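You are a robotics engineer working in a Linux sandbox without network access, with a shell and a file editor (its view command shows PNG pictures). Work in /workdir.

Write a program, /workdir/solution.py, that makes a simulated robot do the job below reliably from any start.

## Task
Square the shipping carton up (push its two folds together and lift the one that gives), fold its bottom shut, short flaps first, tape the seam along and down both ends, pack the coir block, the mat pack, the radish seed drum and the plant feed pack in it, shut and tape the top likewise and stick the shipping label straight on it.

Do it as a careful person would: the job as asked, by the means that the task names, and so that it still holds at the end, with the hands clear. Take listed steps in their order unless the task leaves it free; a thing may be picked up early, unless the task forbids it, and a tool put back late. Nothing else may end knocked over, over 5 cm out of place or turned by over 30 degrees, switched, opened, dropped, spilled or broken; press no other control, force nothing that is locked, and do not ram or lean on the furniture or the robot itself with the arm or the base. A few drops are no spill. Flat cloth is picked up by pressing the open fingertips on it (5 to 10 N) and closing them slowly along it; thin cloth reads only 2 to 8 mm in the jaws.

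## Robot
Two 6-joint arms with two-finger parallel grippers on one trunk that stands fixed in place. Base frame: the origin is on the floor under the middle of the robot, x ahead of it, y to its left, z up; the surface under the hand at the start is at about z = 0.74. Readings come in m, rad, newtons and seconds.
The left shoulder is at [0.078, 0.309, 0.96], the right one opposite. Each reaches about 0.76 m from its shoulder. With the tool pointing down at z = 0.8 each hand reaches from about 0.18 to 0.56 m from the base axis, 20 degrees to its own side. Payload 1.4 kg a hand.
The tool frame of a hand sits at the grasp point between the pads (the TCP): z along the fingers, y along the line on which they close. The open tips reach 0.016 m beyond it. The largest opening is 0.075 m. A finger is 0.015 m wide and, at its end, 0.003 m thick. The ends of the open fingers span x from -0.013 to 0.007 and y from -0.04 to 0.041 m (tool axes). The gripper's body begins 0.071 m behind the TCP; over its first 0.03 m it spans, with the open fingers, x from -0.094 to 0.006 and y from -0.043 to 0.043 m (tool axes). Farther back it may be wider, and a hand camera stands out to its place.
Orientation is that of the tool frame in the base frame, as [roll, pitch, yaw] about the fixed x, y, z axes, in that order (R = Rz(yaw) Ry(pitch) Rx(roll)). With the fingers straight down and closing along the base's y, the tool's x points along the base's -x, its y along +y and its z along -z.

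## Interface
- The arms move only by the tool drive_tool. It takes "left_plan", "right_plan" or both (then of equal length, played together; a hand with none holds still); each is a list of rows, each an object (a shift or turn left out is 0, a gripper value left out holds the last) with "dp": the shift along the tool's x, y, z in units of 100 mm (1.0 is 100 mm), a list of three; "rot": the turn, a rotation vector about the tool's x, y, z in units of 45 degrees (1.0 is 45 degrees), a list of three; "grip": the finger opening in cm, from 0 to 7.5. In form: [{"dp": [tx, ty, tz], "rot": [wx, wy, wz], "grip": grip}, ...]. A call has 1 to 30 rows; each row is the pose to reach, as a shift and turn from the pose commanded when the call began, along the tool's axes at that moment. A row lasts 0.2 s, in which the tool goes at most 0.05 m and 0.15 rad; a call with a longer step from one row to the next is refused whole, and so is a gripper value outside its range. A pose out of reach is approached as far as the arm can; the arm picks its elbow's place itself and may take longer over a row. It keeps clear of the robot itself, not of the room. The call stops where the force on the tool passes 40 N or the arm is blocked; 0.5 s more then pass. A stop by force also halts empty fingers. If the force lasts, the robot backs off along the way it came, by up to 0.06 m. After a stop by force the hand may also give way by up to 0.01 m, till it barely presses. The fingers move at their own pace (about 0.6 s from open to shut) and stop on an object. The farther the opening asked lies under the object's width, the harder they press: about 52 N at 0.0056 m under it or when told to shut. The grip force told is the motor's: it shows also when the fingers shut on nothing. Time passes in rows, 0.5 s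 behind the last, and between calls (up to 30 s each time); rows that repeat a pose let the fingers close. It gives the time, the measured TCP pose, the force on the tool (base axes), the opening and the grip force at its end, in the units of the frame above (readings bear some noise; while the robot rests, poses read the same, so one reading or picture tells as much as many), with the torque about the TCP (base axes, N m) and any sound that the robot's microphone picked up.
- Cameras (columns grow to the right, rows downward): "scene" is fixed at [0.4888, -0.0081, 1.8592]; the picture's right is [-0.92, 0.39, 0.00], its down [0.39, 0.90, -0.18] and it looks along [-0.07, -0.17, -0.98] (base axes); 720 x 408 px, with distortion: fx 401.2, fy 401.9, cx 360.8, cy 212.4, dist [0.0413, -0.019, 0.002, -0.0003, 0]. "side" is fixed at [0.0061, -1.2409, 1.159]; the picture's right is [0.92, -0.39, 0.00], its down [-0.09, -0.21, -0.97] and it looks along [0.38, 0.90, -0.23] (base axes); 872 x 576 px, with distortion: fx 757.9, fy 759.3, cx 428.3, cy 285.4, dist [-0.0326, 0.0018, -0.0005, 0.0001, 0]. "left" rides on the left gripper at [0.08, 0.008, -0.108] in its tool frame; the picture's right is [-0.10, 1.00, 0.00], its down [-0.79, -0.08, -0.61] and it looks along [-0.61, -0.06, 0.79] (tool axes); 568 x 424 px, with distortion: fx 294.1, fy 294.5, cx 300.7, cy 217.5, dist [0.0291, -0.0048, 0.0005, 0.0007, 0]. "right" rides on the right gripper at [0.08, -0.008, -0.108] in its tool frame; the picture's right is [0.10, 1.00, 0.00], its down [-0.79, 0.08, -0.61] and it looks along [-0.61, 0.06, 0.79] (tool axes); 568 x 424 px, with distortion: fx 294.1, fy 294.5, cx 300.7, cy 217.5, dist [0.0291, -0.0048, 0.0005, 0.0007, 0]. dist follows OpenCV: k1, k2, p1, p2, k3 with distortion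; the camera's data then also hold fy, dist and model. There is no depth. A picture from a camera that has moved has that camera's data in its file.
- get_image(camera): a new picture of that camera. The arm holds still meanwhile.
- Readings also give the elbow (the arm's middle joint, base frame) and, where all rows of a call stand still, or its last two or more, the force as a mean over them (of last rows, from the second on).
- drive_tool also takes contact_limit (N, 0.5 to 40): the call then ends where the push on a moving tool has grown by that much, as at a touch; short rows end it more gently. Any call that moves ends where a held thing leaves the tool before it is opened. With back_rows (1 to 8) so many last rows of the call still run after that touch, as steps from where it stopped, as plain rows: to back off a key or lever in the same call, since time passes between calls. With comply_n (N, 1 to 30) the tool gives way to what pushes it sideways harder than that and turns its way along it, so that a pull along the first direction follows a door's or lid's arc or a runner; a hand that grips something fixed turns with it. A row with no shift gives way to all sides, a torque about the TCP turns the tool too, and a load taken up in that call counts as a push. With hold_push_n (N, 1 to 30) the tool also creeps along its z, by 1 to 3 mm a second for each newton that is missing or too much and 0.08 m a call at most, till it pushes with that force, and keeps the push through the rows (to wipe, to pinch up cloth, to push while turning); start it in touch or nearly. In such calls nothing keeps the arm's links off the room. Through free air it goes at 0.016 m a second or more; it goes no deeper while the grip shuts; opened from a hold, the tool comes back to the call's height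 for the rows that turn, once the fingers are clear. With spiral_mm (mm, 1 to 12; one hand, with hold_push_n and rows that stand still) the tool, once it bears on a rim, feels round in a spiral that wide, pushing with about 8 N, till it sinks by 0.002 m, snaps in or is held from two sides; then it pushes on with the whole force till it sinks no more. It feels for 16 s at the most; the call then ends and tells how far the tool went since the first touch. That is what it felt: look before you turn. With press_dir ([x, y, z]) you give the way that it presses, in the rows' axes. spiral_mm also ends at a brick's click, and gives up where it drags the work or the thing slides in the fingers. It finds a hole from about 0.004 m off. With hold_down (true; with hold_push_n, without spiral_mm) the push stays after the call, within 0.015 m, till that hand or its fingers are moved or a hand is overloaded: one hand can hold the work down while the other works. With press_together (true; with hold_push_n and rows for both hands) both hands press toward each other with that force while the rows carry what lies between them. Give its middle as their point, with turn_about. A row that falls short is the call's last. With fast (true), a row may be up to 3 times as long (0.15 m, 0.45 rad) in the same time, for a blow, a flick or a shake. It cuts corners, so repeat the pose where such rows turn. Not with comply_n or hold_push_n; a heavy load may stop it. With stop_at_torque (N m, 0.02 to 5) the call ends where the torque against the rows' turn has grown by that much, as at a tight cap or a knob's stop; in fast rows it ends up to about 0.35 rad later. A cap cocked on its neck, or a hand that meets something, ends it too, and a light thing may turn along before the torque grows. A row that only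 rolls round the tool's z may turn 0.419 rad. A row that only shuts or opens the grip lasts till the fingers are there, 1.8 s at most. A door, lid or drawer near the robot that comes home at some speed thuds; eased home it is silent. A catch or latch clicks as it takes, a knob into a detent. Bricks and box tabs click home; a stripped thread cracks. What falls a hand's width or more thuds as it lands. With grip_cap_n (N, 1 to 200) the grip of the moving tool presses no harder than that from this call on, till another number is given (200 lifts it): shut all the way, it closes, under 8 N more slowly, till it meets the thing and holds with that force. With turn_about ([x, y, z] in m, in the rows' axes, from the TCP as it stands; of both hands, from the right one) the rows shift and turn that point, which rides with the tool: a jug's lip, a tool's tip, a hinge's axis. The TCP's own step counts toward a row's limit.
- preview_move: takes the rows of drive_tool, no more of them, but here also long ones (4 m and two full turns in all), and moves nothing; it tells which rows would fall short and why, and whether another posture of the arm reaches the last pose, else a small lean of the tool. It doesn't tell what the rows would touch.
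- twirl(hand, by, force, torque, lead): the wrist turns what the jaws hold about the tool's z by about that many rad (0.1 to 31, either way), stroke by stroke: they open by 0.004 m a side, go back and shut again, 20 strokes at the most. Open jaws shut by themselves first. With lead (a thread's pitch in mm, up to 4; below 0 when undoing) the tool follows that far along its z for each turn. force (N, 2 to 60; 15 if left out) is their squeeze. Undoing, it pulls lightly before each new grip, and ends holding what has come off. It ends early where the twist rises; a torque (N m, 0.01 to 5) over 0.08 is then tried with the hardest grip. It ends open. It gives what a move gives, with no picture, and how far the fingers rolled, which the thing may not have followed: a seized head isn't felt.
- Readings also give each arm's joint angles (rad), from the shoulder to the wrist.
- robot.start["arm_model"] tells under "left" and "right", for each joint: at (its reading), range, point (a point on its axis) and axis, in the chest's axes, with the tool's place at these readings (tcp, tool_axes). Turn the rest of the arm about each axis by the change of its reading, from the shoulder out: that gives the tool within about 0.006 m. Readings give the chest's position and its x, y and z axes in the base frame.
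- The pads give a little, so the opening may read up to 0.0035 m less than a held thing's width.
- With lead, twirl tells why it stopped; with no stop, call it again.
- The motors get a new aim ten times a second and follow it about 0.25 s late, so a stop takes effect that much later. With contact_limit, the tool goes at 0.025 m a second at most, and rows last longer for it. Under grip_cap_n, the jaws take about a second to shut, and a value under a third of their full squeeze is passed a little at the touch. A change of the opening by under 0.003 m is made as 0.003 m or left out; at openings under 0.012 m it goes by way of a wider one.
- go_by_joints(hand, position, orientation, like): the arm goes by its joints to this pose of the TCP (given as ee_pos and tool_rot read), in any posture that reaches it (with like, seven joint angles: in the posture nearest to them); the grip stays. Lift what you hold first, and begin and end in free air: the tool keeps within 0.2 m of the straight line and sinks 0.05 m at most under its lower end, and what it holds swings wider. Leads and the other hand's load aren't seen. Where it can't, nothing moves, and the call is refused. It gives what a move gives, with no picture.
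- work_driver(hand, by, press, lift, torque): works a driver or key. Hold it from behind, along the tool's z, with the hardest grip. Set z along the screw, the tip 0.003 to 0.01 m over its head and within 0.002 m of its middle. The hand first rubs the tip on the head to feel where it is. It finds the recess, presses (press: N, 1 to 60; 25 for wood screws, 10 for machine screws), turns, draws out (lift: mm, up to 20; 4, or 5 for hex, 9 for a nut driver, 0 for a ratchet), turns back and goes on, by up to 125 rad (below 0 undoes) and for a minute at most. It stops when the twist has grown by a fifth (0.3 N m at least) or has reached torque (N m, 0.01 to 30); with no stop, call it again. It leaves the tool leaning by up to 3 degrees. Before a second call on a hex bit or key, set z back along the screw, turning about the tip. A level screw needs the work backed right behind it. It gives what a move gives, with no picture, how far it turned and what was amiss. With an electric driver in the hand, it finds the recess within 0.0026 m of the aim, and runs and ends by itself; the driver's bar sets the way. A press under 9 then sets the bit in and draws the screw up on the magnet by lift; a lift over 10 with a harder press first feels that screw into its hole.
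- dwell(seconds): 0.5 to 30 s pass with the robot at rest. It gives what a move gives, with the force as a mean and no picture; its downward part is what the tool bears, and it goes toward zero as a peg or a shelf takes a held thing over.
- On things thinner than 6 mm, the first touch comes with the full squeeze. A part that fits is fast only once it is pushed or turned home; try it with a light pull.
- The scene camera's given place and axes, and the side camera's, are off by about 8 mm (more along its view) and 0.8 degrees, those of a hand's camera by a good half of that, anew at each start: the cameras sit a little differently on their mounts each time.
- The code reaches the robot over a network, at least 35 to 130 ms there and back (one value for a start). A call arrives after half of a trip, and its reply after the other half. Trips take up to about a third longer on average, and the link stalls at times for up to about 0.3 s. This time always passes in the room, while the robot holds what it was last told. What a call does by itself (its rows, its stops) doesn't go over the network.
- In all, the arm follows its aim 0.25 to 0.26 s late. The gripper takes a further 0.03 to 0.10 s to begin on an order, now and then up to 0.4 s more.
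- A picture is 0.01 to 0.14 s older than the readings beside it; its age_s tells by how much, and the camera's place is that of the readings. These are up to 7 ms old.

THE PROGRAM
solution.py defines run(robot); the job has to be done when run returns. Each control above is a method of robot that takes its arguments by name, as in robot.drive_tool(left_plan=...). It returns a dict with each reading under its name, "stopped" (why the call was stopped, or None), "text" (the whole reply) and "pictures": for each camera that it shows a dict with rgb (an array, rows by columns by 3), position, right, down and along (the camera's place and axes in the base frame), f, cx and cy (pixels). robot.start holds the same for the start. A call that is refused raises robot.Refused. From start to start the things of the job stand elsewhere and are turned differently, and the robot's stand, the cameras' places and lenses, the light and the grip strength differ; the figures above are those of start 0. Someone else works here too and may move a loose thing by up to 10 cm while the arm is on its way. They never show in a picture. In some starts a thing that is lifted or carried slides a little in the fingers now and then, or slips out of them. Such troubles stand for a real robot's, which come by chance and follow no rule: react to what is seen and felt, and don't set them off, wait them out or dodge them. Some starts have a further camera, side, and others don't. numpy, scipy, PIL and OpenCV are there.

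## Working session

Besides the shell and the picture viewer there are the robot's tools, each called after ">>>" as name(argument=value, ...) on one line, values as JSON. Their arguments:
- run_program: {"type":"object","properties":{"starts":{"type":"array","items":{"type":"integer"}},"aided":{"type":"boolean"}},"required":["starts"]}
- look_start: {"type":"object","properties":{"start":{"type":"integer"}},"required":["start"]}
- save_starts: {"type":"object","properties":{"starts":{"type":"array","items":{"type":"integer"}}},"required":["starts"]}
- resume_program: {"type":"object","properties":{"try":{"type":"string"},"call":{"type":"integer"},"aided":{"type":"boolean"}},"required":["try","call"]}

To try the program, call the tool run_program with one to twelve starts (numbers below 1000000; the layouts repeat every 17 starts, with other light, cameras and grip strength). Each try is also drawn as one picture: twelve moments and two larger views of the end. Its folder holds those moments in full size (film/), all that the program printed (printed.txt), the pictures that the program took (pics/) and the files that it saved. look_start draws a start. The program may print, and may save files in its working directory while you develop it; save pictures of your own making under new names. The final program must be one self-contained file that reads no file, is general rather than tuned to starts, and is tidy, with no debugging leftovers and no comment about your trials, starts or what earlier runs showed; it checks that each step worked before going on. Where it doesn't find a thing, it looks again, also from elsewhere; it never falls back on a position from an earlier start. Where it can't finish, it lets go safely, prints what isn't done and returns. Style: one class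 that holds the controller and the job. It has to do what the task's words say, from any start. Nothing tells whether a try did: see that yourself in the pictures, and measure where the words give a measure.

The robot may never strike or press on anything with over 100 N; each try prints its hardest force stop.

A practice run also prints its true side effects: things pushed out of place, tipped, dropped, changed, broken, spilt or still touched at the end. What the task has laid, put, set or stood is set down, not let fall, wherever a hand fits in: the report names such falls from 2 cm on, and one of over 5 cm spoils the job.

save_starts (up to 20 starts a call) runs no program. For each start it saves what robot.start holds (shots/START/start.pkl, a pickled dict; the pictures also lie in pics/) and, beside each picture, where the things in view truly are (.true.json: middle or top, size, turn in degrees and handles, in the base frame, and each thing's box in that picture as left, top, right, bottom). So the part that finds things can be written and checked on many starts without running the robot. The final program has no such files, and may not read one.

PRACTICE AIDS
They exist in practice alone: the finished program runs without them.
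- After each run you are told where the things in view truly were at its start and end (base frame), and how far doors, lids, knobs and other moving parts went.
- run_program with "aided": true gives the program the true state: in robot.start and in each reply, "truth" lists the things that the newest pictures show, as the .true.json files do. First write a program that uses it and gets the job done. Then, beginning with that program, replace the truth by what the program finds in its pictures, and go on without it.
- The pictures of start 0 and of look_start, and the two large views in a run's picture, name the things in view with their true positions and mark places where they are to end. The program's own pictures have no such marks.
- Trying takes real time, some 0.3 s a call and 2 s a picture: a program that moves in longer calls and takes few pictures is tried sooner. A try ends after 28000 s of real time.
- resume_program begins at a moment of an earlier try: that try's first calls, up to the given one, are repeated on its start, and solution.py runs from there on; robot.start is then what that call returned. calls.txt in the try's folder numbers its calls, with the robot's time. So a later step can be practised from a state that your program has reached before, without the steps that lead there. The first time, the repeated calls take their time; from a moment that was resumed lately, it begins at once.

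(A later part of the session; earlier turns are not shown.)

>>> run_program(starts=[8,9,10,23,32,35,17,19,20,22,24,29], aided=true)

```text
start 8: the program ran to its end; ended at 1442 s after 772 calls; force stops 0; side effects: none; picture: runs/088_start8/film.png
truly, at the start (base frame, m): shipping carton middle [0.269, 0.214, 0.75], turned -21.0 degrees; coir block middle [0.431, 0.532, 0.765], turned -144.0 degrees; shipping carton inside top [0.253, 0.173, 0.827], turned -21.0 degrees; mat pack middle [0.404, 0.379, 0.763], turned -22.0 degrees; radish seed drum middle [0.364, -0.094, 0.771], turned -155.0 degrees; plant feed pack middle [0.538, 0.053, 0.77], turned -157.0 degrees; shipping label middle [0.134, 0.546, 0.824], turned -23.0 degrees; shipping carton front bottom flap middle [0.237, 0.131, 0.75], turned to 0.0 degrees (shut 90.0, open 0.0); shipping carton back bottom flap middle [0.377, 0.078, 0.76], turned to 0.0 degrees (shut 90.0, open 0.0); shipping carton left bottom flap middle [0.21, 0.146, 0.757], turned to 0.0 degrees (shut 90.0, open 0.0); shipping carton left top flap middle [0.271, 0.304, 0.757], turned to 0.0 degrees (shut 90.0, open 0.0); shipping carton right bottom flap middle [0.407, 0.071, 0.753], turned to -0.0 degrees (shut 90.0, open 0.0); shipping carton front top flap middle [0.301, 0.297, 0.75], turned to 0.0 degrees (shut 90.0, open 0.0); shipping carton left wall middle [0.241, 0.225, 0.757], turned to 2.0 degrees (shut 90.0, open 0.0); shipping carton back wall middle [0.409, 0.161, 0.76], turned to 178.0 degrees (shut 90.0, open 0.0); shipping carton right wall middle [0.437, 0.15, 0.753], turned to 2.0 degrees (shut 90.0, open 0.0)
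truly, at the end (base frame, m): shipping carton middle [0.398, -0.045, 0.801], turned 163.0 degrees; shipping label middle [0.416, 0.048, 0.854], turned -107.0 degrees; label feeder middle [0.145, 0.569, 0.786], turned -23.0 degrees
truly, parts that move: shipping carton front bottom flap turns from 90 (shut) to 0 (open) degrees: 0 at the start, -2.1 to 90.4 on the way, 90 at the end; shipping carton back bottom flap turns from 90 (shut) to 0 (open) degrees: 0 at the start, -8.7 to 90.4 on the way, 90.1 at the end; shipping carton left bottom flap turns from 90 (shut) to 0 (open) degrees: 0 at the start, 0 to 146.3 on the way, 89.8 at the end; shipping carton left top flap turns from 90 (shut) to 0 (open) degrees: 0 at the start, 0 to 140.8 on the way, 90 at the end; shipping carton right bottom flap turns from 90 (shut) to 0 (open) degrees: -0 at the start, -0.1 to 143.3 on the way, 89.8 at the end; shipping carton front top flap turns from 90 (shut) to 0 (open) degrees: 0 at the start, -6.7 to 90.4 on the way, 90.3 at the end; shipping carton left wall turns from 90 (shut) to 0 (open) degrees: 2 at the start, 2 to 135 on the way, 88.9 at the end; shipping carton back wall turns from 90 (shut) to 0 (open) degrees: 178 at the start, 45 to 178 on the way, 91.1 at the end
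While moving the plant feed pack aside: the plant feed pack has moved.
The carton is packed, taped and labelled.

start 9: the program ran to its end; ended at 1568 s after 800 calls; force stops 0; side effects: radish seed drum was let fall 2 cm into its place; picture: runs/088_start9/film.png
truly, at the start (base frame, m): shipping carton middle [0.466, 0.202, 0.748], turned 38.0 degrees; coir block middle [0.593, 0.511, 0.762], turned 117.0 degrees; shipping carton inside top [0.493, 0.166, 0.825], turned 38.0 degrees; mat pack middle [0.355, 0.364, 0.76], turned 120.0 degrees; radish seed drum middle [0.515, -0.126, 0.768], turned -91.0 degrees; plant feed pack middle [0.504, -0.009, 0.767], turned 162.0 degrees; shipping label middle [0.386, 0.53, 0.822], turned -81.0 degrees; shipping carton left top flap middle [0.39, 0.251, 0.755], turned to 0.0 degrees (shut 90.0, open 0.0); shipping carton front top flap middle [0.412, 0.272, 0.748], turned to 0.0 degrees (shut 90.0, open 0.0); shipping carton left wall middle [0.442, 0.183, 0.755], turned to 2.0 degrees (shut 90.0, open 0.0); shipping carton back top flap middle [0.531, 0.363, 0.757], turned to 0.0 degrees (shut 90.0, open 0.0); shipping carton left bottom flap middle [0.494, 0.116, 0.755], turned to 0.0 degrees (shut 90.0, open 0.0); label feeder middle [0.412, 0.534, 0.784], turned -81.0 degrees; shipping carton front bottom flap middle [0.52, 0.131, 0.748], turned to 0.0 degrees (shut 90.0, open 0.0); shipping carton right top flap middle [0.557, 0.379, 0.751], turned to -0.0 degrees (shut 90.0, open 0.0); shipping carton back wall middle [0.585, 0.293, 0.757], turned to 178.0 degrees (shut 90.0, open 0.0)
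truly, at the end (base frame, m): shipping carton middle [0.443, 0.039, 0.799], turned -23.0 degrees; shipping label middle [0.418, -0.012, 0.852], turned -114.0 degrees; label feeder middle [0.412, 0.534, 0.784], turned -81.0 degrees
truly, parts that move: shipping carton left top flap turns from 90 (shut) to 0 (open) degrees: 0 at the start, -2.3 to 145.7 on the way, 90.7 at the end; shipping carton front top flap turns from 90 (shut) to 0 (open) degrees: 0 at the start, -1.4 to 90.4 on the way, 90.4 at the end; shipping carton left wall turns from 90 (shut) to 0 (open) degrees: 2 at the start, 2 to 135 on the way, 89.8 at the end; shipping carton back top flap turns from 90 (shut) to 0 (open) degrees: 0 at the start, -6.4 to 90.4 on the way, 90.3 at the end; shipping carton left bottom flap turns from 90 (shut) to 0 (open) degrees: 0 at the start, 0 to 140.5 on the way, 89.7 at the end; shipping carton front bottom flap turns from 90 (shut) to 0 (open) degrees: 0 at the start, -1.8 to 90.3 on the way, 90 at the end; shipping carton right top flap turns from 90 (shut) to 0 (open) degrees: -0 at the start, -1.2 to 140.8 on the way, 90.5 at the end; shipping carton back wall turns from 90 (shut) to 0 (open) degrees: 178 at the start, 45 to 178 on the way, 90.2 at the end
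The carton is packed, taped and labelled.

start 10: the program ran to its end; ended at 1774 s after 996 calls; force stops 0; side effects: none; picture: runs/088_start10/film.png
truly, at the start (base frame, m): shipping carton middle [0.454, 0.058, 0.748], turned -65.0 degrees; coir block middle [0.481, 0.422, 0.762], turned -159.0 degrees; shipping carton inside top [0.414, 0.039, 0.825], turned -65.0 degrees; mat pack middle [0.27, 0.23, 0.76], turned -87.0 degrees; radish seed drum middle [0.658, 0.109, 0.768], turned 174.0 degrees; plant feed pack middle [0.705, -0.201, 0.767], turned -135.0 degrees; shipping label middle [0.261, 0.397, 0.821], turned -84.0 degrees; shipping carton left bottom flap middle [0.364, 0.049, 0.755], turned to 0.0 degrees (shut 90.0, open 0.0); shipping carton left wall middle [0.441, 0.085, 0.755], turned to 2.0 degrees (shut 90.0, open 0.0); label feeder middle [0.287, 0.399, 0.784], turned -84.0 degrees; shipping carton front bottom flap middle [0.373, 0.02, 0.748], turned to 0.0 degrees (shut 90.0, open 0.0); shipping carton left top flap middle [0.518, 0.121, 0.755], turned to 0.0 degrees (shut 90.0, open 0.0); green tape gun middle [0.56, -0.379, 0.775], turned -4.0 degrees; shipping carton front top flap middle [0.535, 0.095, 0.748], turned to 0.0 degrees (shut 90.0, open 0.0); shipping carton right bottom flap middle [0.453, -0.141, 0.751], turned to -0.0 degrees (shut 90.0, open 0.0); shipping carton back bottom flap middle [0.437, -0.116, 0.757], turned to 0.0 degrees (shut 90.0, open 0.0)
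truly, at the end (base frame, m): shipping carton middle [0.387, -0.103, 0.799], turned 156.0 degrees; shipping label middle [0.261, 0.397, 0.821], turned -84.0 degrees; label feeder middle [0.287, 0.399, 0.784], turned -84.0 degrees
truly, parts that move: shipping carton left bottom flap turns from 90 (shut) to 0 (open) degrees: 0 at the start, 0 to 145.4 on the way, 89.7 at the end; shipping carton left wall turns from 90 (shut) to 0 (open) degrees: 2 at the start, 2 to 135 on the way, 89.7 at the end; shipping carton front bottom flap turns from 90 (shut) to 0 (open) degrees: 0 at the start, -2.1 to 90.4 on the way, 90 at the end; shipping carton left top flap turns from 90 (shut) to 0 (open) degrees: 0 at the start, -0.5 to 140.8 on the way, 90.3 at the end; shipping carton front top flap turns from 90 (shut) to 0 (open) degrees: 0 at the start, -6.2 to 90.4 on the way, 90.3 at the end; shipping carton right bottom flap turns from 90 (shut) to 0 (open) degrees: -0 at the start, -0 to 144.5 on the way, 89.7 at the end; shipping carton back bottom flap turns from 90 (shut) to 0 (open) degrees: 0 at the start, -11 to 90.4 on the way, 90.1 at the end; shipping carton right wall turns from 90 (shut) to 0 (open) degrees: 2 at the start, 2 to 135 on the way, 89.7 at the end
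While taping the bottom: the gun is not where it was.
While taping the bottom: a move was cut short: stopped in row 1 (right hand): the held thing left the tool; the commanded pose is now the measured one.
While taping the bottom: the gun is not where it was.
While taping the top: the gun is not where it was.
While sticking the label on: a move was cut short: left hand out of reach, approached as far as the arm can.
While sticking the label on: a move was cut short: left hand out of reach, approached as far as the arm can.
While sticking the label on: a move was cut short: left hand out of reach, approached as far as the arm can.
While sticking the label on: a move was cut short: left hand out of reach, approached as far as the arm can.
While sticking the label on: a move was cut short: left hand out of reach, approached as far as the arm can.
While sticking the label on: a move was cut short: left hand out of reach, approached as far as the arm can.
While sticking the label on: a move was cut short: left hand out of reach, approached as far as the arm can.
Stopped, because sticking the label on does not work. Not done: the label.

start 23: the program ran to its end; ended at 1477 s after 796 calls; force stops 0; side effects: none; picture: runs/088_start23/film.png
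truly, at the start (base frame, m): shipping carton middle [0.375, 0.046, 0.74], turned -81.0 degrees; coir block middle [0.653, 0.251, 0.754], turned 71.0 degrees; shipping carton inside top [0.331, 0.04, 0.816], turned -81.0 degrees; mat pack middle [0.268, 0.26, 0.752], turned -22.0 degrees; radish seed drum middle [0.401, -0.241, 0.76], turned 66.0 degrees; plant feed pack middle [0.602, -0.089, 0.759], turned -65.0 degrees; shipping label middle [0.368, 0.32, 0.813], turned -81.0 degrees; shipping carton back bottom flap middle [0.31, -0.115, 0.749], turned to 0.0 degrees (shut 90.0, open 0.0); shipping carton right bottom flap middle [0.318, -0.145, 0.742], turned to -0.0 degrees (shut 90.0, open 0.0); label feeder middle [0.393, 0.324, 0.775], turned -81.0 degrees; shipping carton back wall middle [0.398, -0.102, 0.749], turned to 178.0 degrees (shut 90.0, open 0.0); shipping carton right wall middle [0.402, -0.132, 0.742], turned to 2.0 degrees (shut 90.0, open 0.0); shipping carton left wall middle [0.37, 0.076, 0.746], turned to 2.0 degrees (shut 90.0, open 0.0); shipping carton front bottom flap middle [0.287, 0.033, 0.74], turned to 0.0 degrees (shut 90.0, open 0.0); shipping carton back top flap middle [0.486, -0.088, 0.749], turned to 0.0 degrees (shut 90.0, open 0.0); shipping carton left bottom flap middle [0.286, 0.063, 0.746], turned to 0.0 degrees (shut 90.0, open 0.0)
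truly, at the end (base frame, m): shipping carton middle [0.392, -0.105, 0.79], turned 157.0 degrees; shipping label middle [0.424, -0.005, 0.843], turned -113.0 degrees
truly, parts that move: shipping carton back bottom flap turns from 90 (shut) to 0 (open) degrees: 0 at the start, -10.1 to 90.4 on the way, 90 at the end; shipping carton right bottom flap turns from 90 (shut) to 0 (open) degrees: -0 at the start, -0 to 145.6 on the way, 89.7 at the end; shipping carton back wall turns from 90 (shut) to 0 (open) degrees: 178 at the start, 45 to 178 on the way, 91.5 at the end; shipping carton right wall turns from 90 (shut) to 0 (open) degrees: 2 at the start, 2 to 135 on the way, 88.5 at the end; shipping carton left wall turns from 90 (shut) to 0 (open) degrees: 2 at the start, 2 to 135 on the way, 88.5 at the end; shipping carton front bottom flap turns from 90 (shut) to 0 (open) degrees: 0 at the start, -4.3 to 90.3 on the way, 90 at the end; shipping carton back top flap turns from 90 (shut) to 0 (open) degrees: 0 at the start, -1.4 to 90.4 on the way, 90.3 at the end; shipping carton left bottom flap turns from 90 (shut) to 0 (open) degrees: 0 at the start, 0 to 145.8 on the way, 89.7 at the end
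The carton is packed, taped and labelled.

start 32: the program ran to its end; ended at 1391 s after 771 calls; force stops 0; side effects: none; picture: runs/088_start32/film.png
truly, at the start (base frame, m): shipping carton middle [0.364, -0.29, 0.744], turned -116.0 degrees; coir block middle [0.635, -0.324, 0.758], turned 75.0 degrees; shipping carton inside top [0.324, -0.271, 0.821], turned -116.0 degrees; mat pack middle [0.575, -0.217, 0.756], turned -19.0 degrees; radish seed drum middle [0.518, -0.475, 0.764], turned -95.0 degrees; plant feed pack middle [0.48, -0.552, 0.763], turned 2.0 degrees; shipping label middle [0.566, 0.113, 0.818], turned -150.0 degrees; green tape gun middle [0.325, -0.669, 0.771], turned -26.0 degrees; shipping carton left bottom flap middle [0.301, -0.226, 0.751], turned to 0.0 degrees (shut 90.0, open 0.0); shipping carton right wall middle [0.286, -0.452, 0.747], turned to 2.0 degrees (shut 90.0, open 0.0); shipping carton right bottom flap middle [0.209, -0.415, 0.747], turned to -0.0 degrees (shut 90.0, open 0.0); shipping carton right top flap middle [0.362, -0.489, 0.747], turned to -0.0 degrees (shut 90.0, open 0.0); shipping carton back wall middle [0.299, -0.425, 0.753], turned to 178.0 degrees (shut 90.0, open 0.0); shipping carton front bottom flap middle [0.284, -0.251, 0.744], turned to 0.0 degrees (shut 90.0, open 0.0); shipping carton back bottom flap middle [0.219, -0.386, 0.753], turned to 0.0 degrees (shut 90.0, open 0.0); shipping carton back top flap middle [0.379, -0.464, 0.753], turned to 0.0 degrees (shut 90.0, open 0.0)
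truly, at the end (base frame, m): shipping carton middle [0.407, -0.165, 0.795], turned 155.0 degrees; shipping label middle [0.441, -0.071, 0.848], turned -115.0 degrees; green tape gun middle [0.323, -0.674, 0.771], turned -26.0 degrees
truly, parts that move: shipping carton left bottom flap turns from 90 (shut) to 0 (open) degrees: 0 at the start, 0 to 145.8 on the way, 89.7 at the end; shipping carton right wall turns from 90 (shut) to 0 (open) degrees: 2 at the start, 2 to 135 on the way, 88.7 at the end; shipping carton right bottom flap turns from 90 (shut) to 0 (open) degrees: -0 at the start, -0 to 144.3 on the way, 89.8 at the end; shipping carton right top flap turns from 90 (shut) to 0 (open) degrees: -0 at the start, -0.9 to 143.3 on the way, 90 at the end; shipping carton back wall turns from 90 (shut) to 0 (open) degrees: 178 at the start, 45 to 178 on the way, 91.3 at the end; shipping carton front bottom flap turns from 90 (shut) to 0 (open) degrees: 0 at the start, -3.3 to 90.4 on the way, 90 at the end; shipping carton back bottom flap turns from 90 (shut) to 0 (open) degrees: 0 at the start, -7.2 to 90.3 on the way, 90 at the end; shipping carton back top flap turns from 90 (shut) to 0 (open) degrees: 0 at the start, -1.4 to 90.3 on the way, 90.3 at the end
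While packing the mat pack: the mat pack has moved.
The carton is packed, taped and labelled.

start 35: the program ran to its end; ended at 1197 s after 535 calls; force stops 1, the hardest at 40 N; side effects: order mats broken; picture: runs/088_start35/film.png
truly, at the start (base frame, m): coir block middle [0.58, -0.402, 0.748], turned 23.0 degrees; shipping carton inside top [0.353, -0.265, 0.811], turned -121.0 degrees; mat pack middle [0.584, -0.169, 0.746], turned 162.0 degrees; radish seed drum middle [0.474, -0.582, 0.754], turned 156.0 degrees; plant feed pack middle [0.391, -0.636, 0.753], turned -105.0 degrees; shipping label middle [0.55, -0.022, 0.807], turned -121.0 degrees; shipping carton right bottom flap middle [0.226, -0.398, 0.737], turned to -0.0 degrees (shut 90.0, open 0.0); green tape gun middle [0.204, -0.714, 0.761], turned -27.0 degrees; shipping carton right wall middle [0.298, -0.442, 0.737], turned to 2.0 degrees (shut 90.0, open 0.0); shipping carton back bottom flap middle [0.238, -0.371, 0.743], turned to 0.0 degrees (shut 90.0, open 0.0); shipping carton back wall middle [0.314, -0.416, 0.743], turned to 178.0 degrees (shut 90.0, open 0.0); shipping carton right top flap middle [0.371, -0.486, 0.737], turned to -0.0 degrees (shut 90.0, open 0.0); shipping carton back top flap middle [0.39, -0.462, 0.743], turned to 0.0 degrees (shut 90.0, open 0.0); shipping carton front bottom flap middle [0.315, -0.242, 0.734], turned to 0.0 degrees (shut 90.0, open 0.0)
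truly, at the end (base frame, m): shipping carton middle [0.473, -0.351, 0.859], turned 61.0 degrees; coir block middle [0.269, -0.538, 0.748], turned -51.0 degrees; shipping carton inside top [0.406, -0.313, 0.903], turned 61.0 degrees; mat pack middle [0.138, -0.655, 0.746], turned 153.0 degrees; radish seed drum middle [0.474, -0.582, 0.754], turned 156.0 degrees; plant feed pack middle [0.391, -0.636, 0.753], turned -105.0 degrees; shipping label middle [0.55, -0.022, 0.807], turned -121.0 degrees; green tape gun middle [0.217, -0.682, 0.787], turned -11.0 degrees; shipping carton left wall middle [0.354, -0.406, 0.859], turned to 89.8 degrees (shut 90.0, open 0.0); shipping carton left bottom flap middle [0.373, -0.373, 0.907], turned to 87.2 degrees (shut 90.0, open 0.0); shipping carton back bottom flap middle [0.361, -0.288, 0.939], turned to 40.4 degrees (shut 90.0, open 0.0); shipping carton left top flap middle [0.354, -0.406, 0.774], turned to 1.2 degrees (shut 90.0, open 0.0); shipping carton back wall middle [0.34, -0.275, 0.859], turned to 90.2 degrees (shut 90.0, open 0.0); shipping carton front bottom flap middle [0.447, -0.336, 0.933], turned to 52.4 degrees (shut 90.0, open 0.0); shipping carton back top flap middle [0.34, -0.276, 0.77], turned to 1.3 degrees (shut 90.0, open 0.0)
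truly, parts that move: shipping carton right bottom flap turns from 90 (shut) to 0 (open) degrees: -0 at the start, -0 to 143.7 on the way, 87.1 at the end; shipping carton right wall turns from 90 (shut) to 0 (open) degrees: 2 at the start, 2 to 135 on the way, 89.8 at the end; shipping carton back bottom flap turns from 90 (shut) to 0 (open) degrees: 0 at the start, -9.7 to 86.2 on the way, 40.4 at the end; shipping carton back wall turns from 90 (shut) to 0 (open) degrees: 178 at the start, 45 to 178 on the way, 90.2 at the end; shipping carton right top flap turns from 90 (shut) to 0 (open) degrees: -0 at the start, -0.1 to -0 on the way, -0.1 at the end; shipping carton back top flap turns from 90 (shut) to 0 (open) degrees: 0 at the start, -5.2 to 3 on the way, 1.3 at the end; shipping carton front bottom flap turns from 90 (shut) to 0 (open) degrees: 0 at the start, -3 to 90.3 on the way, 52.4 at the end; shipping carton left bottom flap turns from 90 (shut) to 0 (open) degrees: 0 at the start, -0.1 to 141.5 on the way, 87.2 at the end
While moving the mat pack aside: the mat pack is not in the fingers.
While squaring the carton: a move was cut short: stopped in row 2 (left hand): the force on the tool passed its limit at 40 N (the readings are from after the stop); the commanded pose is now the measured one.
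While looking at the carton: the carton is not to be made out.
While setting the carton straight: no pose of the right hand reaches there.
While setting the carton straight: no pose of the right hand reaches there.
While setting the carton straight: no pose of the right hand reaches there.
While setting the carton straight: no pose of the right hand reaches there.
While setting the carton straight: no pose of the right hand reaches there.
While setting the carton straight: no pose of the right hand reaches there.
While setting the carton straight: no pose of the right hand reaches there.
Stopped, because setting the carton straight does not work. Not done: the bottom, packing the coir block, packing the mat pack, packing the radish seed drum, packing the plant feed pack, the top, the label.

start 17: the program ran to its end; ended at 1687 s after 889 calls; force stops 0; side effects: none; picture: runs/088_start17/film.png
truly, at the start (base frame, m): shipping carton middle [0.417, -0.068, 0.746], turned -89.0 degrees; coir block middle [0.435, 0.126, 0.76], turned -72.0 degrees; shipping carton inside top [0.373, -0.069, 0.822], turned -89.0 degrees; mat pack middle [0.63, 0.001, 0.758], turned -98.0 degrees; radish seed drum middle [0.63, -0.273, 0.766], turned -25.0 degrees; plant feed pack middle [0.45, -0.371, 0.765], turned -70.0 degrees; shipping label middle [0.535, 0.134, 0.819], turned -81.0 degrees; shipping carton right bottom flap middle [0.337, -0.25, 0.748], turned to -0.0 degrees (shut 90.0, open 0.0); green tape gun middle [0.514, -0.481, 0.773], turned 0.0 degrees; shipping carton back bottom flap middle [0.332, -0.22, 0.755], turned to 0.0 degrees (shut 90.0, open 0.0); shipping carton right wall middle [0.422, -0.248, 0.748], turned to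 2.0 degrees (shut 90.0, open 0.0); shipping carton back wall middle [0.421, -0.218, 0.755], turned to 178.0 degrees (shut 90.0, open 0.0); label feeder middle [0.561, 0.138, 0.781], turned -81.0 degrees; shipping carton right top flap middle [0.507, -0.246, 0.748], turned to -0.0 degrees (shut 90.0, open 0.0)
truly, at the end (base frame, m): shipping carton middle [0.399, -0.136, 0.796], turned 159.0 degrees; shipping label middle [0.435, -0.039, 0.849], turned -110.0 degrees
truly, parts that move: shipping carton right bottom flap turns from 90 (shut) to 0 (open) degrees: -0 at the start, -0 to 144.7 on the way, 89.8 at the end; shipping carton back bottom flap turns from 90 (shut) to 0 (open) degrees: 0 at the start, -7.7 to 90.4 on the way, 90 at the end; shipping carton right wall turns from 90 (shut) to 0 (open) degrees: 2 at the start, 2 to 135 on the way, 89.8 at the end; shipping carton back wall turns from 90 (shut) to 0 (open) degrees: 178 at the start, 45 to 178 on the way, 90.2 at the end; shipping carton right top flap turns from 90 (shut) to 0 (open) degrees: -0 at the start, -1.5 to 146.1 on the way, 91.4 at the end; shipping carton front bottom flap turns from 90 (shut) to 0 (open) degrees: 0 at the start, -2.1 to 90.4 on the way, 90 at the end; shipping carton left bottom flap turns from 90 (shut) to 0 (open) degrees: 0 at the start, 0 to 144.6 on the way, 89.7 at the end; shipping carton left wall turns from 90 (shut) to 0 (open) degrees: 2 at the start, 2 to 135 on the way, 89.8 at the end
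While packing the mat pack: a move was cut short: stopped in row 6 (right hand): the held thing left the tool; the commanded pose is now the measured one.
While packing the coir block: the coir block is not in the fingers.
The carton is packed, taped and labelled.

start 19: the program ran to its end; ended at 1492 s after 770 calls; force stops 0; side effects: none; picture: runs/088_start19/film.png
truly, at the start (base frame, m): shipping carton middle [0.337, -0.026, 0.746], turned -2.0 degrees; coir block middle [0.609, 0.208, 0.76], turned 57.0 degrees; shipping carton inside top [0.336, -0.07, 0.822], turned -2.0 degrees; mat pack middle [0.283, 0.182, 0.758], turned -163.0 degrees; radish seed drum middle [0.487, -0.256, 0.766], turned 141.0 degrees; plant feed pack middle [0.28, -0.238, 0.765], turned -122.0 degrees; shipping label middle [0.407, 0.359, 0.819], turned -80.0 degrees; shipping carton left bottom flap middle [0.304, -0.109, 0.752], turned to 0.0 degrees (shut 90.0, open 0.0); shipping carton front bottom flap middle [0.334, -0.114, 0.746], turned to 0.0 degrees (shut 90.0, open 0.0); shipping carton left top flap middle [0.31, 0.06, 0.752], turned to 0.0 degrees (shut 90.0, open 0.0); shipping carton left wall middle [0.307, -0.025, 0.752], turned to 2.0 degrees (shut 90.0, open 0.0); shipping carton front top flap middle [0.34, 0.063, 0.746], turned to 0.0 degrees (shut 90.0, open 0.0); shipping carton back bottom flap middle [0.484, -0.12, 0.755], turned to 0.0 degrees (shut 90.0, open 0.0); shipping carton back wall middle [0.487, -0.031, 0.755], turned to 178.0 degrees (shut 90.0, open 0.0); shipping carton back top flap middle [0.49, 0.058, 0.755], turned to 0.0 degrees (shut 90.0, open 0.0); shipping carton right bottom flap middle [0.514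, -0.117, 0.748], turned to -0.0 degrees (shut 90.0, open 0.0)
truly, at the end (base frame, m): shipping carton middle [0.39, -0.105, 0.796], turned 156.0 degrees; shipping label middle [0.426, -0.011, 0.849], turned -113.0 degrees; green tape gun middle [0.432, -0.47, 0.773], turned -4.0 degrees; label feeder middle [0.433, 0.364, 0.781], turned -80.0 degrees
truly, parts that move: shipping carton left bottom flap turns from 90 (shut) to 0 (open) degrees: 0 at the start, 0 to 142.7 on the way, 89.7 at the end; shipping carton front bottom flap turns from 90 (shut) to 0 (open) degrees: 0 at the start, -2.1 to 90.4 on the way, 90 at the end; shipping carton left top flap turns from 90 (shut) to 0 (open) degrees: 0 at the start, -0.4 to 140.9 on the way, 90 at the end; shipping carton left wall turns from 90 (shut) to 0 (open) degrees: 2 at the start, 2 to 135 on the way, 89.9 at the end; shipping carton front top flap turns from 90 (shut) to 0 (open) degrees: 0 at the start, -5.1 to 90.4 on the way, 90.2 at the end; shipping carton back bottom flap turns from 90 (shut) to 0 (open) degrees: 0 at the start, -8.7 to 90.4 on the way, 90 at the end; shipping carton back wall turns from 90 (shut) to 0 (open) degrees: 178 at the start, 45 to 178 on the way, 90.1 at the end; shipping carton back top flap turns from 90 (shut) to 0 (open) degrees: 0 at the start, -1.4 to 90.4 on the way, 90.3 at the end
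The carton is packed, taped and labelled.

start 20: the program ran to its end; ended at 1309 s after 734 calls; force stops 0; side effects: none; picture: runs/088_start20/film.png
truly, at the start (base frame, m): shipping carton middle [0.337, -0.103, 0.748], turned -90.0 degrees; coir block middle [0.51, 0.085, 0.762], turned -102.0 degrees; shipping carton inside top [0.292, -0.103, 0.825], turned -90.0 degrees; mat pack middle [0.366, 0.161, 0.76], turned -179.0 degrees; radish seed drum middle [0.584, -0.252, 0.768], turned -169.0 degrees; plant feed pack middle [0.593, -0.146, 0.767], turned 173.0 degrees; shipping label middle [0.383, 0.327, 0.822], turned -101.0 degrees; shipping carton back wall middle [0.338, -0.253, 0.757], turned to 178.0 degrees (shut 90.0, open 0.0); shipping carton right wall middle [0.338, -0.283, 0.751], turned to 2.0 degrees (shut 90.0, open 0.0); shipping carton back bottom flap middle [0.249, -0.253, 0.757], turned to 0.0 degrees (shut 90.0, open 0.0); shipping carton back top flap middle [0.427, -0.252, 0.757], turned to 0.0 degrees (shut 90.0, open 0.0); shipping carton right bottom flap middle [0.253, -0.283, 0.751], turned to -0.0 degrees (shut 90.0, open 0.0); shipping carton right top flap middle [0.423, -0.282, 0.751], turned to -0.0 degrees (shut 90.0, open 0.0); label feeder middle [0.409, 0.322, 0.784], turned -101.0 degrees; shipping carton left wall middle [0.337, -0.073, 0.755], turned to 2.0 degrees (shut 90.0, open 0.0); shipping carton front bottom flap middle [0.248, -0.103, 0.748], turned to 0.0 degrees (shut 90.0, open 0.0)
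truly, at the end (base frame, m): shipping carton middle [0.39, -0.103, 0.799], turned 156.0 degrees; shipping label middle [0.42, -0.012, 0.851], turned -114.0 degrees; label feeder middle [0.409, 0.322, 0.784], turned -101.0 degrees
truly, parts that move: shipping carton back wall turns from 90 (shut) to 0 (open) degrees: 178 at the start, 45 to 178 on the way, 90.3 at the end; shipping carton right wall turns from 90 (shut) to 0 (open) degrees: 2 at the start, 2 to 135 on the way, 89.7 at the end; shipping carton back bottom flap turns from 90 (shut) to 0 (open) degrees: 0 at the start, -8.9 to 90.3 on the way, 90 at the end; shipping carton back top flap turns from 90 (shut) to 0 (open) degrees: 0 at the start, -1.4 to 90.6 on the way, 90.5 at the end; shipping carton right bottom flap turns from 90 (shut) to 0 (open) degrees: -0 at the start, -0 to 144.9 on the way, 89.7 at the end; shipping carton right top flap turns from 90 (shut) to 0 (open) degrees: -0 at the start, -2.9 to 143.4 on the way, 92.4 at the end; shipping carton left wall turns from 90 (shut) to 0 (open) degrees: 2 at the start, 2 to 135 on the way, 89.7 at the end; shipping carton front bottom flap turns from 90 (shut) to 0 (open) degrees: 0 at the start, -2.9 to 90.4 on the way, 90 at the end
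The carton is packed, taped and labelled.

start 22: the program ran to its end; ended at 1284 s after 737 calls; force stops 0; side effects: plant feed pack was let fall 3 cm into its place; picture: runs/088_start22/film.png
truly, at the start (base frame, m): shipping carton middle [0.406, 0.003, 0.746], turned -92.0 degrees; coir block middle [0.597, 0.152, 0.76], turned 82.0 degrees; shipping carton inside top [0.361, 0.005, 0.823], turned -92.0 degrees; mat pack middle [0.628, 0.032, 0.758], turned -19.0 degrees; radish seed drum middle [0.606, -0.323, 0.766], turned 131.0 degrees; plant feed pack middle [0.614, -0.239, 0.765], turned -28.0 degrees; shipping label middle [0.417, 0.313, 0.82], turned -92.0 degrees; green tape gun middle [0.447, -0.461, 0.773], turned 2.0 degrees; label feeder middle [0.443, 0.312, 0.782], turned -92.0 degrees; shipping carton right bottom flap middle [0.314, -0.173, 0.749], turned to -0.0 degrees (shut 90.0, open 0.0); shipping carton right wall middle [0.399, -0.177, 0.749], turned to 2.0 degrees (shut 90.0, open 0.0); shipping carton back bottom flap middle [0.311, -0.143, 0.755], turned to 0.0 degrees (shut 90.0, open 0.0); shipping carton back wall middle [0.4, -0.147, 0.755], turned to 178.0 degrees (shut 90.0, open 0.0); shipping carton right top flap middle [0.484, -0.18, 0.749], turned to -0.0 degrees (shut 90.0, open 0.0)
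truly, at the end (base frame, m): shipping carton middle [0.39, -0.104, 0.797], turned 157.0 degrees; shipping label middle [0.421, -0.011, 0.849], turned -114.0 degrees; label feeder middle [0.443, 0.312, 0.782], turned -92.0 degrees
truly, parts that move: shipping carton right bottom flap turns from 90 (shut) to 0 (open) degrees: -0 at the start, -0 to 143.1 on the way, 89.8 at the end; shipping carton right wall turns from 90 (shut) to 0 (open) degrees: 2 at the start, 2 to 135 on the way, 89.3 at the end; shipping carton back bottom flap turns from 90 (shut) to 0 (open) degrees: 0 at the start, -9.3 to 90.3 on the way, 90 at the end; shipping carton back wall turns from 90 (shut) to 0 (open) degrees: 178 at the start, 45 to 178 on the way, 90.7 at the end; shipping carton right top flap turns from 90 (shut) to 0 (open) degrees: -0 at the start, -8.2 to 145.5 on the way, 92 at the end; shipping carton left bottom flap turns from 90 (shut) to 0 (open) degrees: 0 at the start, 0 to 144.2 on the way, 89.7 at the end; shipping carton front bottom flap turns from 90 (shut) to 0 (open) degrees: 0 at the start, -3.1 to 90.4 on the way, 90 at the end; shipping carton left wall turns from 90 (shut) to 0 (open) degrees: 2 at the start, 2 to 135 on the way, 89.3 at the end
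The carton is packed, taped and labelled.

start 24: the program ran to its end; ended at 1406 s after 730 calls; force stops 0; side effects: none; picture: runs/088_start24/film.png
truly, at the start (base frame, m): shipping carton middle [0.336, 0.032, 0.737], turned -75.0 degrees; coir block middle [0.611, 0.342, 0.751], turned 72.0 degrees; shipping carton inside top [0.293, 0.021, 0.814], turned -75.0 degrees; mat pack middle [0.507, 0.211, 0.749], turned -90.0 degrees; radish seed drum middle [0.264, -0.3, 0.757], turned 65.0 degrees; plant feed pack middle [0.509, -0.249, 0.756], turned 119.0 degrees; shipping label middle [0.329, 0.335, 0.81], turned -88.0 degrees; shipping carton back wall middle [0.375, -0.112, 0.746], turned to 178.0 degrees (shut 90.0, open 0.0); shipping carton back bottom flap middle [0.289, -0.136, 0.746], turned to 0.0 degrees (shut 90.0, open 0.0); shipping carton right bottom flap middle [0.301, -0.164, 0.739], turned to -0.0 degrees (shut 90.0, open 0.0); shipping carton right wall middle [0.383, -0.142, 0.739], turned to 2.0 degrees (shut 90.0, open 0.0); shipping carton front bottom flap middle [0.251, 0.009, 0.737], turned to 0.0 degrees (shut 90.0, open 0.0); label feeder middle [0.355, 0.336, 0.773], turned -88.0 degrees; shipping carton back top flap middle [0.461, -0.089, 0.746], turned to 0.0 degrees (shut 90.0, open 0.0); shipping carton left bottom flap middle [0.246, 0.039, 0.743], turned to 0.0 degrees (shut 90.0, open 0.0); shipping carton left wall middle [0.328, 0.061, 0.743], turned to 2.0 degrees (shut 90.0, open 0.0)
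truly, at the end (base frame, m): shipping carton middle [0.386, -0.1, 0.787], turned 156.0 degrees; shipping label middle [0.416, -0.004, 0.84], turned -113.0 degrees; label feeder middle [0.355, 0.336, 0.773], turned -88.0 degrees
truly, parts that move: shipping carton back wall turns from 90 (shut) to 0 (open) degrees: 178 at the start, 45 to 178 on the way, 88.9 at the end; shipping carton back bottom flap turns from 90 (shut) to 0 (open) degrees: 0 at the start, -9.2 to 90.4 on the way, 90 at the end; shipping carton right bottom flap turns from 90 (shut) to 0 (open) degrees: -0 at the start, -0 to 143.8 on the way, 89.8 at the end; shipping carton right wall turns from 90 (shut) to 0 (open) degrees: 2 at the start, 2 to 135 on the way, 91.1 at the end; shipping carton front bottom flap turns from 90 (shut) to 0 (open) degrees: 0 at the start, -2 to 90.4 on the way, 90 at the end; shipping carton back top flap turns from 90 (shut) to 0 (open) degrees: 0 at the start, -1.3 to 90.4 on the way, 90.3 at the end; shipping carton left bottom flap turns from 90 (shut) to 0 (open) degrees: 0 at the start, 0 to 145.2 on the way, 89.7 at the end; shipping carton left wall turns from 90 (shut) to 0 (open) degrees: 2 at the start, 2 to 135 on the way, 91.1 at the end
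The carton is packed, taped and labelled.

start 29: the program ran to its end; ended at 1465 s after 799 calls; force stops 0; side effects: none; picture: runs/088_start29/film.png
truly, at the start (base frame, m): shipping carton middle [0.415, -0.01, 0.745], turned -89.0 degrees; coir block middle [0.475, 0.163, 0.759], turned -179.0 degrees; shipping carton inside top [0.371, -0.011, 0.821], turned -89.0 degrees; mat pack middle [0.62, 0.004, 0.757], turned 102.0 degrees; radish seed drum middle [0.506, -0.35, 0.765], turned 34.0 degrees; plant feed pack middle [0.653, -0.276, 0.764], turned 137.0 degrees; shipping label middle [0.408, 0.3, 0.818], turned -89.0 degrees; shipping carton left bottom flap middle [0.33, 0.018, 0.751], turned to 0.0 degrees (shut 90.0, open 0.0); shipping carton front bottom flap middle [0.326, -0.012, 0.745], turned to 0.0 degrees (shut 90.0, open 0.0); shipping carton left wall middle [0.415, 0.02, 0.751], turned to 2.0 degrees (shut 90.0, open 0.0); label feeder middle [0.434, 0.3, 0.78], turned -89.0 degrees; shipping carton left top flap middle [0.499, 0.022, 0.751], turned to 0.0 degrees (shut 90.0, open 0.0); green tape gun middle [0.484, -0.471, 0.772], turned 5.0 degrees; shipping carton front top flap middle [0.504, -0.008, 0.745], turned to 0.0 degrees (shut 90.0, open 0.0); shipping carton back bottom flap middle [0.33, -0.162, 0.754], turned to 0.0 degrees (shut 90.0, open 0.0); shipping carton right bottom flap middle [0.334, -0.192, 0.747], turned to -0.0 degrees (shut 90.0, open 0.0)
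truly, at the end (base frame, m): shipping carton middle [0.389, -0.1, 0.795], turned 157.0 degrees; shipping label middle [0.421, -0.005, 0.848], turned -112.0 degrees
truly, parts that move: shipping carton left bottom flap turns from 90 (shut) to 0 (open) degrees: 0 at the start, 0 to 144.9 on the way, 89.7 at the end; shipping carton front bottom flap turns from 90 (shut) to 0 (open) degrees: 0 at the start, -2 to 90.4 on the way, 90 at the end; shipping carton left wall turns from 90 (shut) to 0 (open) degrees: 2 at the start, 2 to 135 on the way, 90.2 at the end; shipping carton left top flap turns from 90 (shut) to 0 (open) degrees: 0 at the start, -2.6 to 140.9 on the way, 90.2 at the end; shipping carton front top flap turns from 90 (shut) to 0 (open) degrees: 0 at the start, -5.5 to 90.4 on the way, 90.3 at the end; shipping carton back bottom flap turns from 90 (shut) to 0 (open) degrees: 0 at the start, -8.2 to 90.4 on the way, 90 at the end; shipping carton right bottom flap turns from 90 (shut) to 0 (open) degrees: -0 at the start, -0 to 144.2 on the way, 89.8 at the end; shipping carton right wall turns from 90 (shut) to 0 (open) degrees: 2 at the start, 2 to 135 on the way, 90.2 at the end
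While packing the coir block: the coir block is not in the fingers.
While packing the coir block: the coir block has moved.
The carton is packed, taped and labelled.
```

```bash
cd /workdir && ls && wc -l src/*.py && cat fin && cat mk
```

```text
L
Q
S
__pycache__
a.py
all21
b.py
base.py
bx
c.py
col.py
ctl.py
det.py
dev.py
dry.py
drycls.py
ed.py
feas.py
fin
j1.py
j2.py
j3.py
j4.py
j5.py
last
lib.py
mk
mont.py
new.py
off.py
old
pics
rs
runs
scenes.pk
shots
show
solution.py
src
st.py
st_gun.py
st_t1.py
start0
stop.py
tl
v
viz.py
x1.py
   218 src/00_geometry.py
    85 src/10_shapes.py
   135 src/20_vision.py
   153 src/25_looks.py
   353 src/30_control.py
   122 src/40_look.py
   209 src/50_find.py
   302 src/60_carton.py
   189 src/70_tape.py
   158 src/75_goods.py
    78 src/78_label.py
   180 src/80_job.py
     4 src/90_run.py
  2186 total
#!/bin/bash
# builds the final solution.py
cd /workdir; cat src/*.py | grep -vE '^\s*(log\(|self\.pic\(|self\.lab\(|self\.mark\()' > solution.py; python3 -m py_compile solution.py; wc solution.py
#!/bin/bash
# mk STARTS|- job files : builds the dev solution.py and dry-runs it
cd /workdir; cat src/[0-8]*.py > lib.py; cat lib.py dev.py ${@:2} > solution.py; [ $1 = - ] && python3 -m py_compile solution.py || ./dry.py $1 2>&1 | tail -${TAIL:-6}
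```

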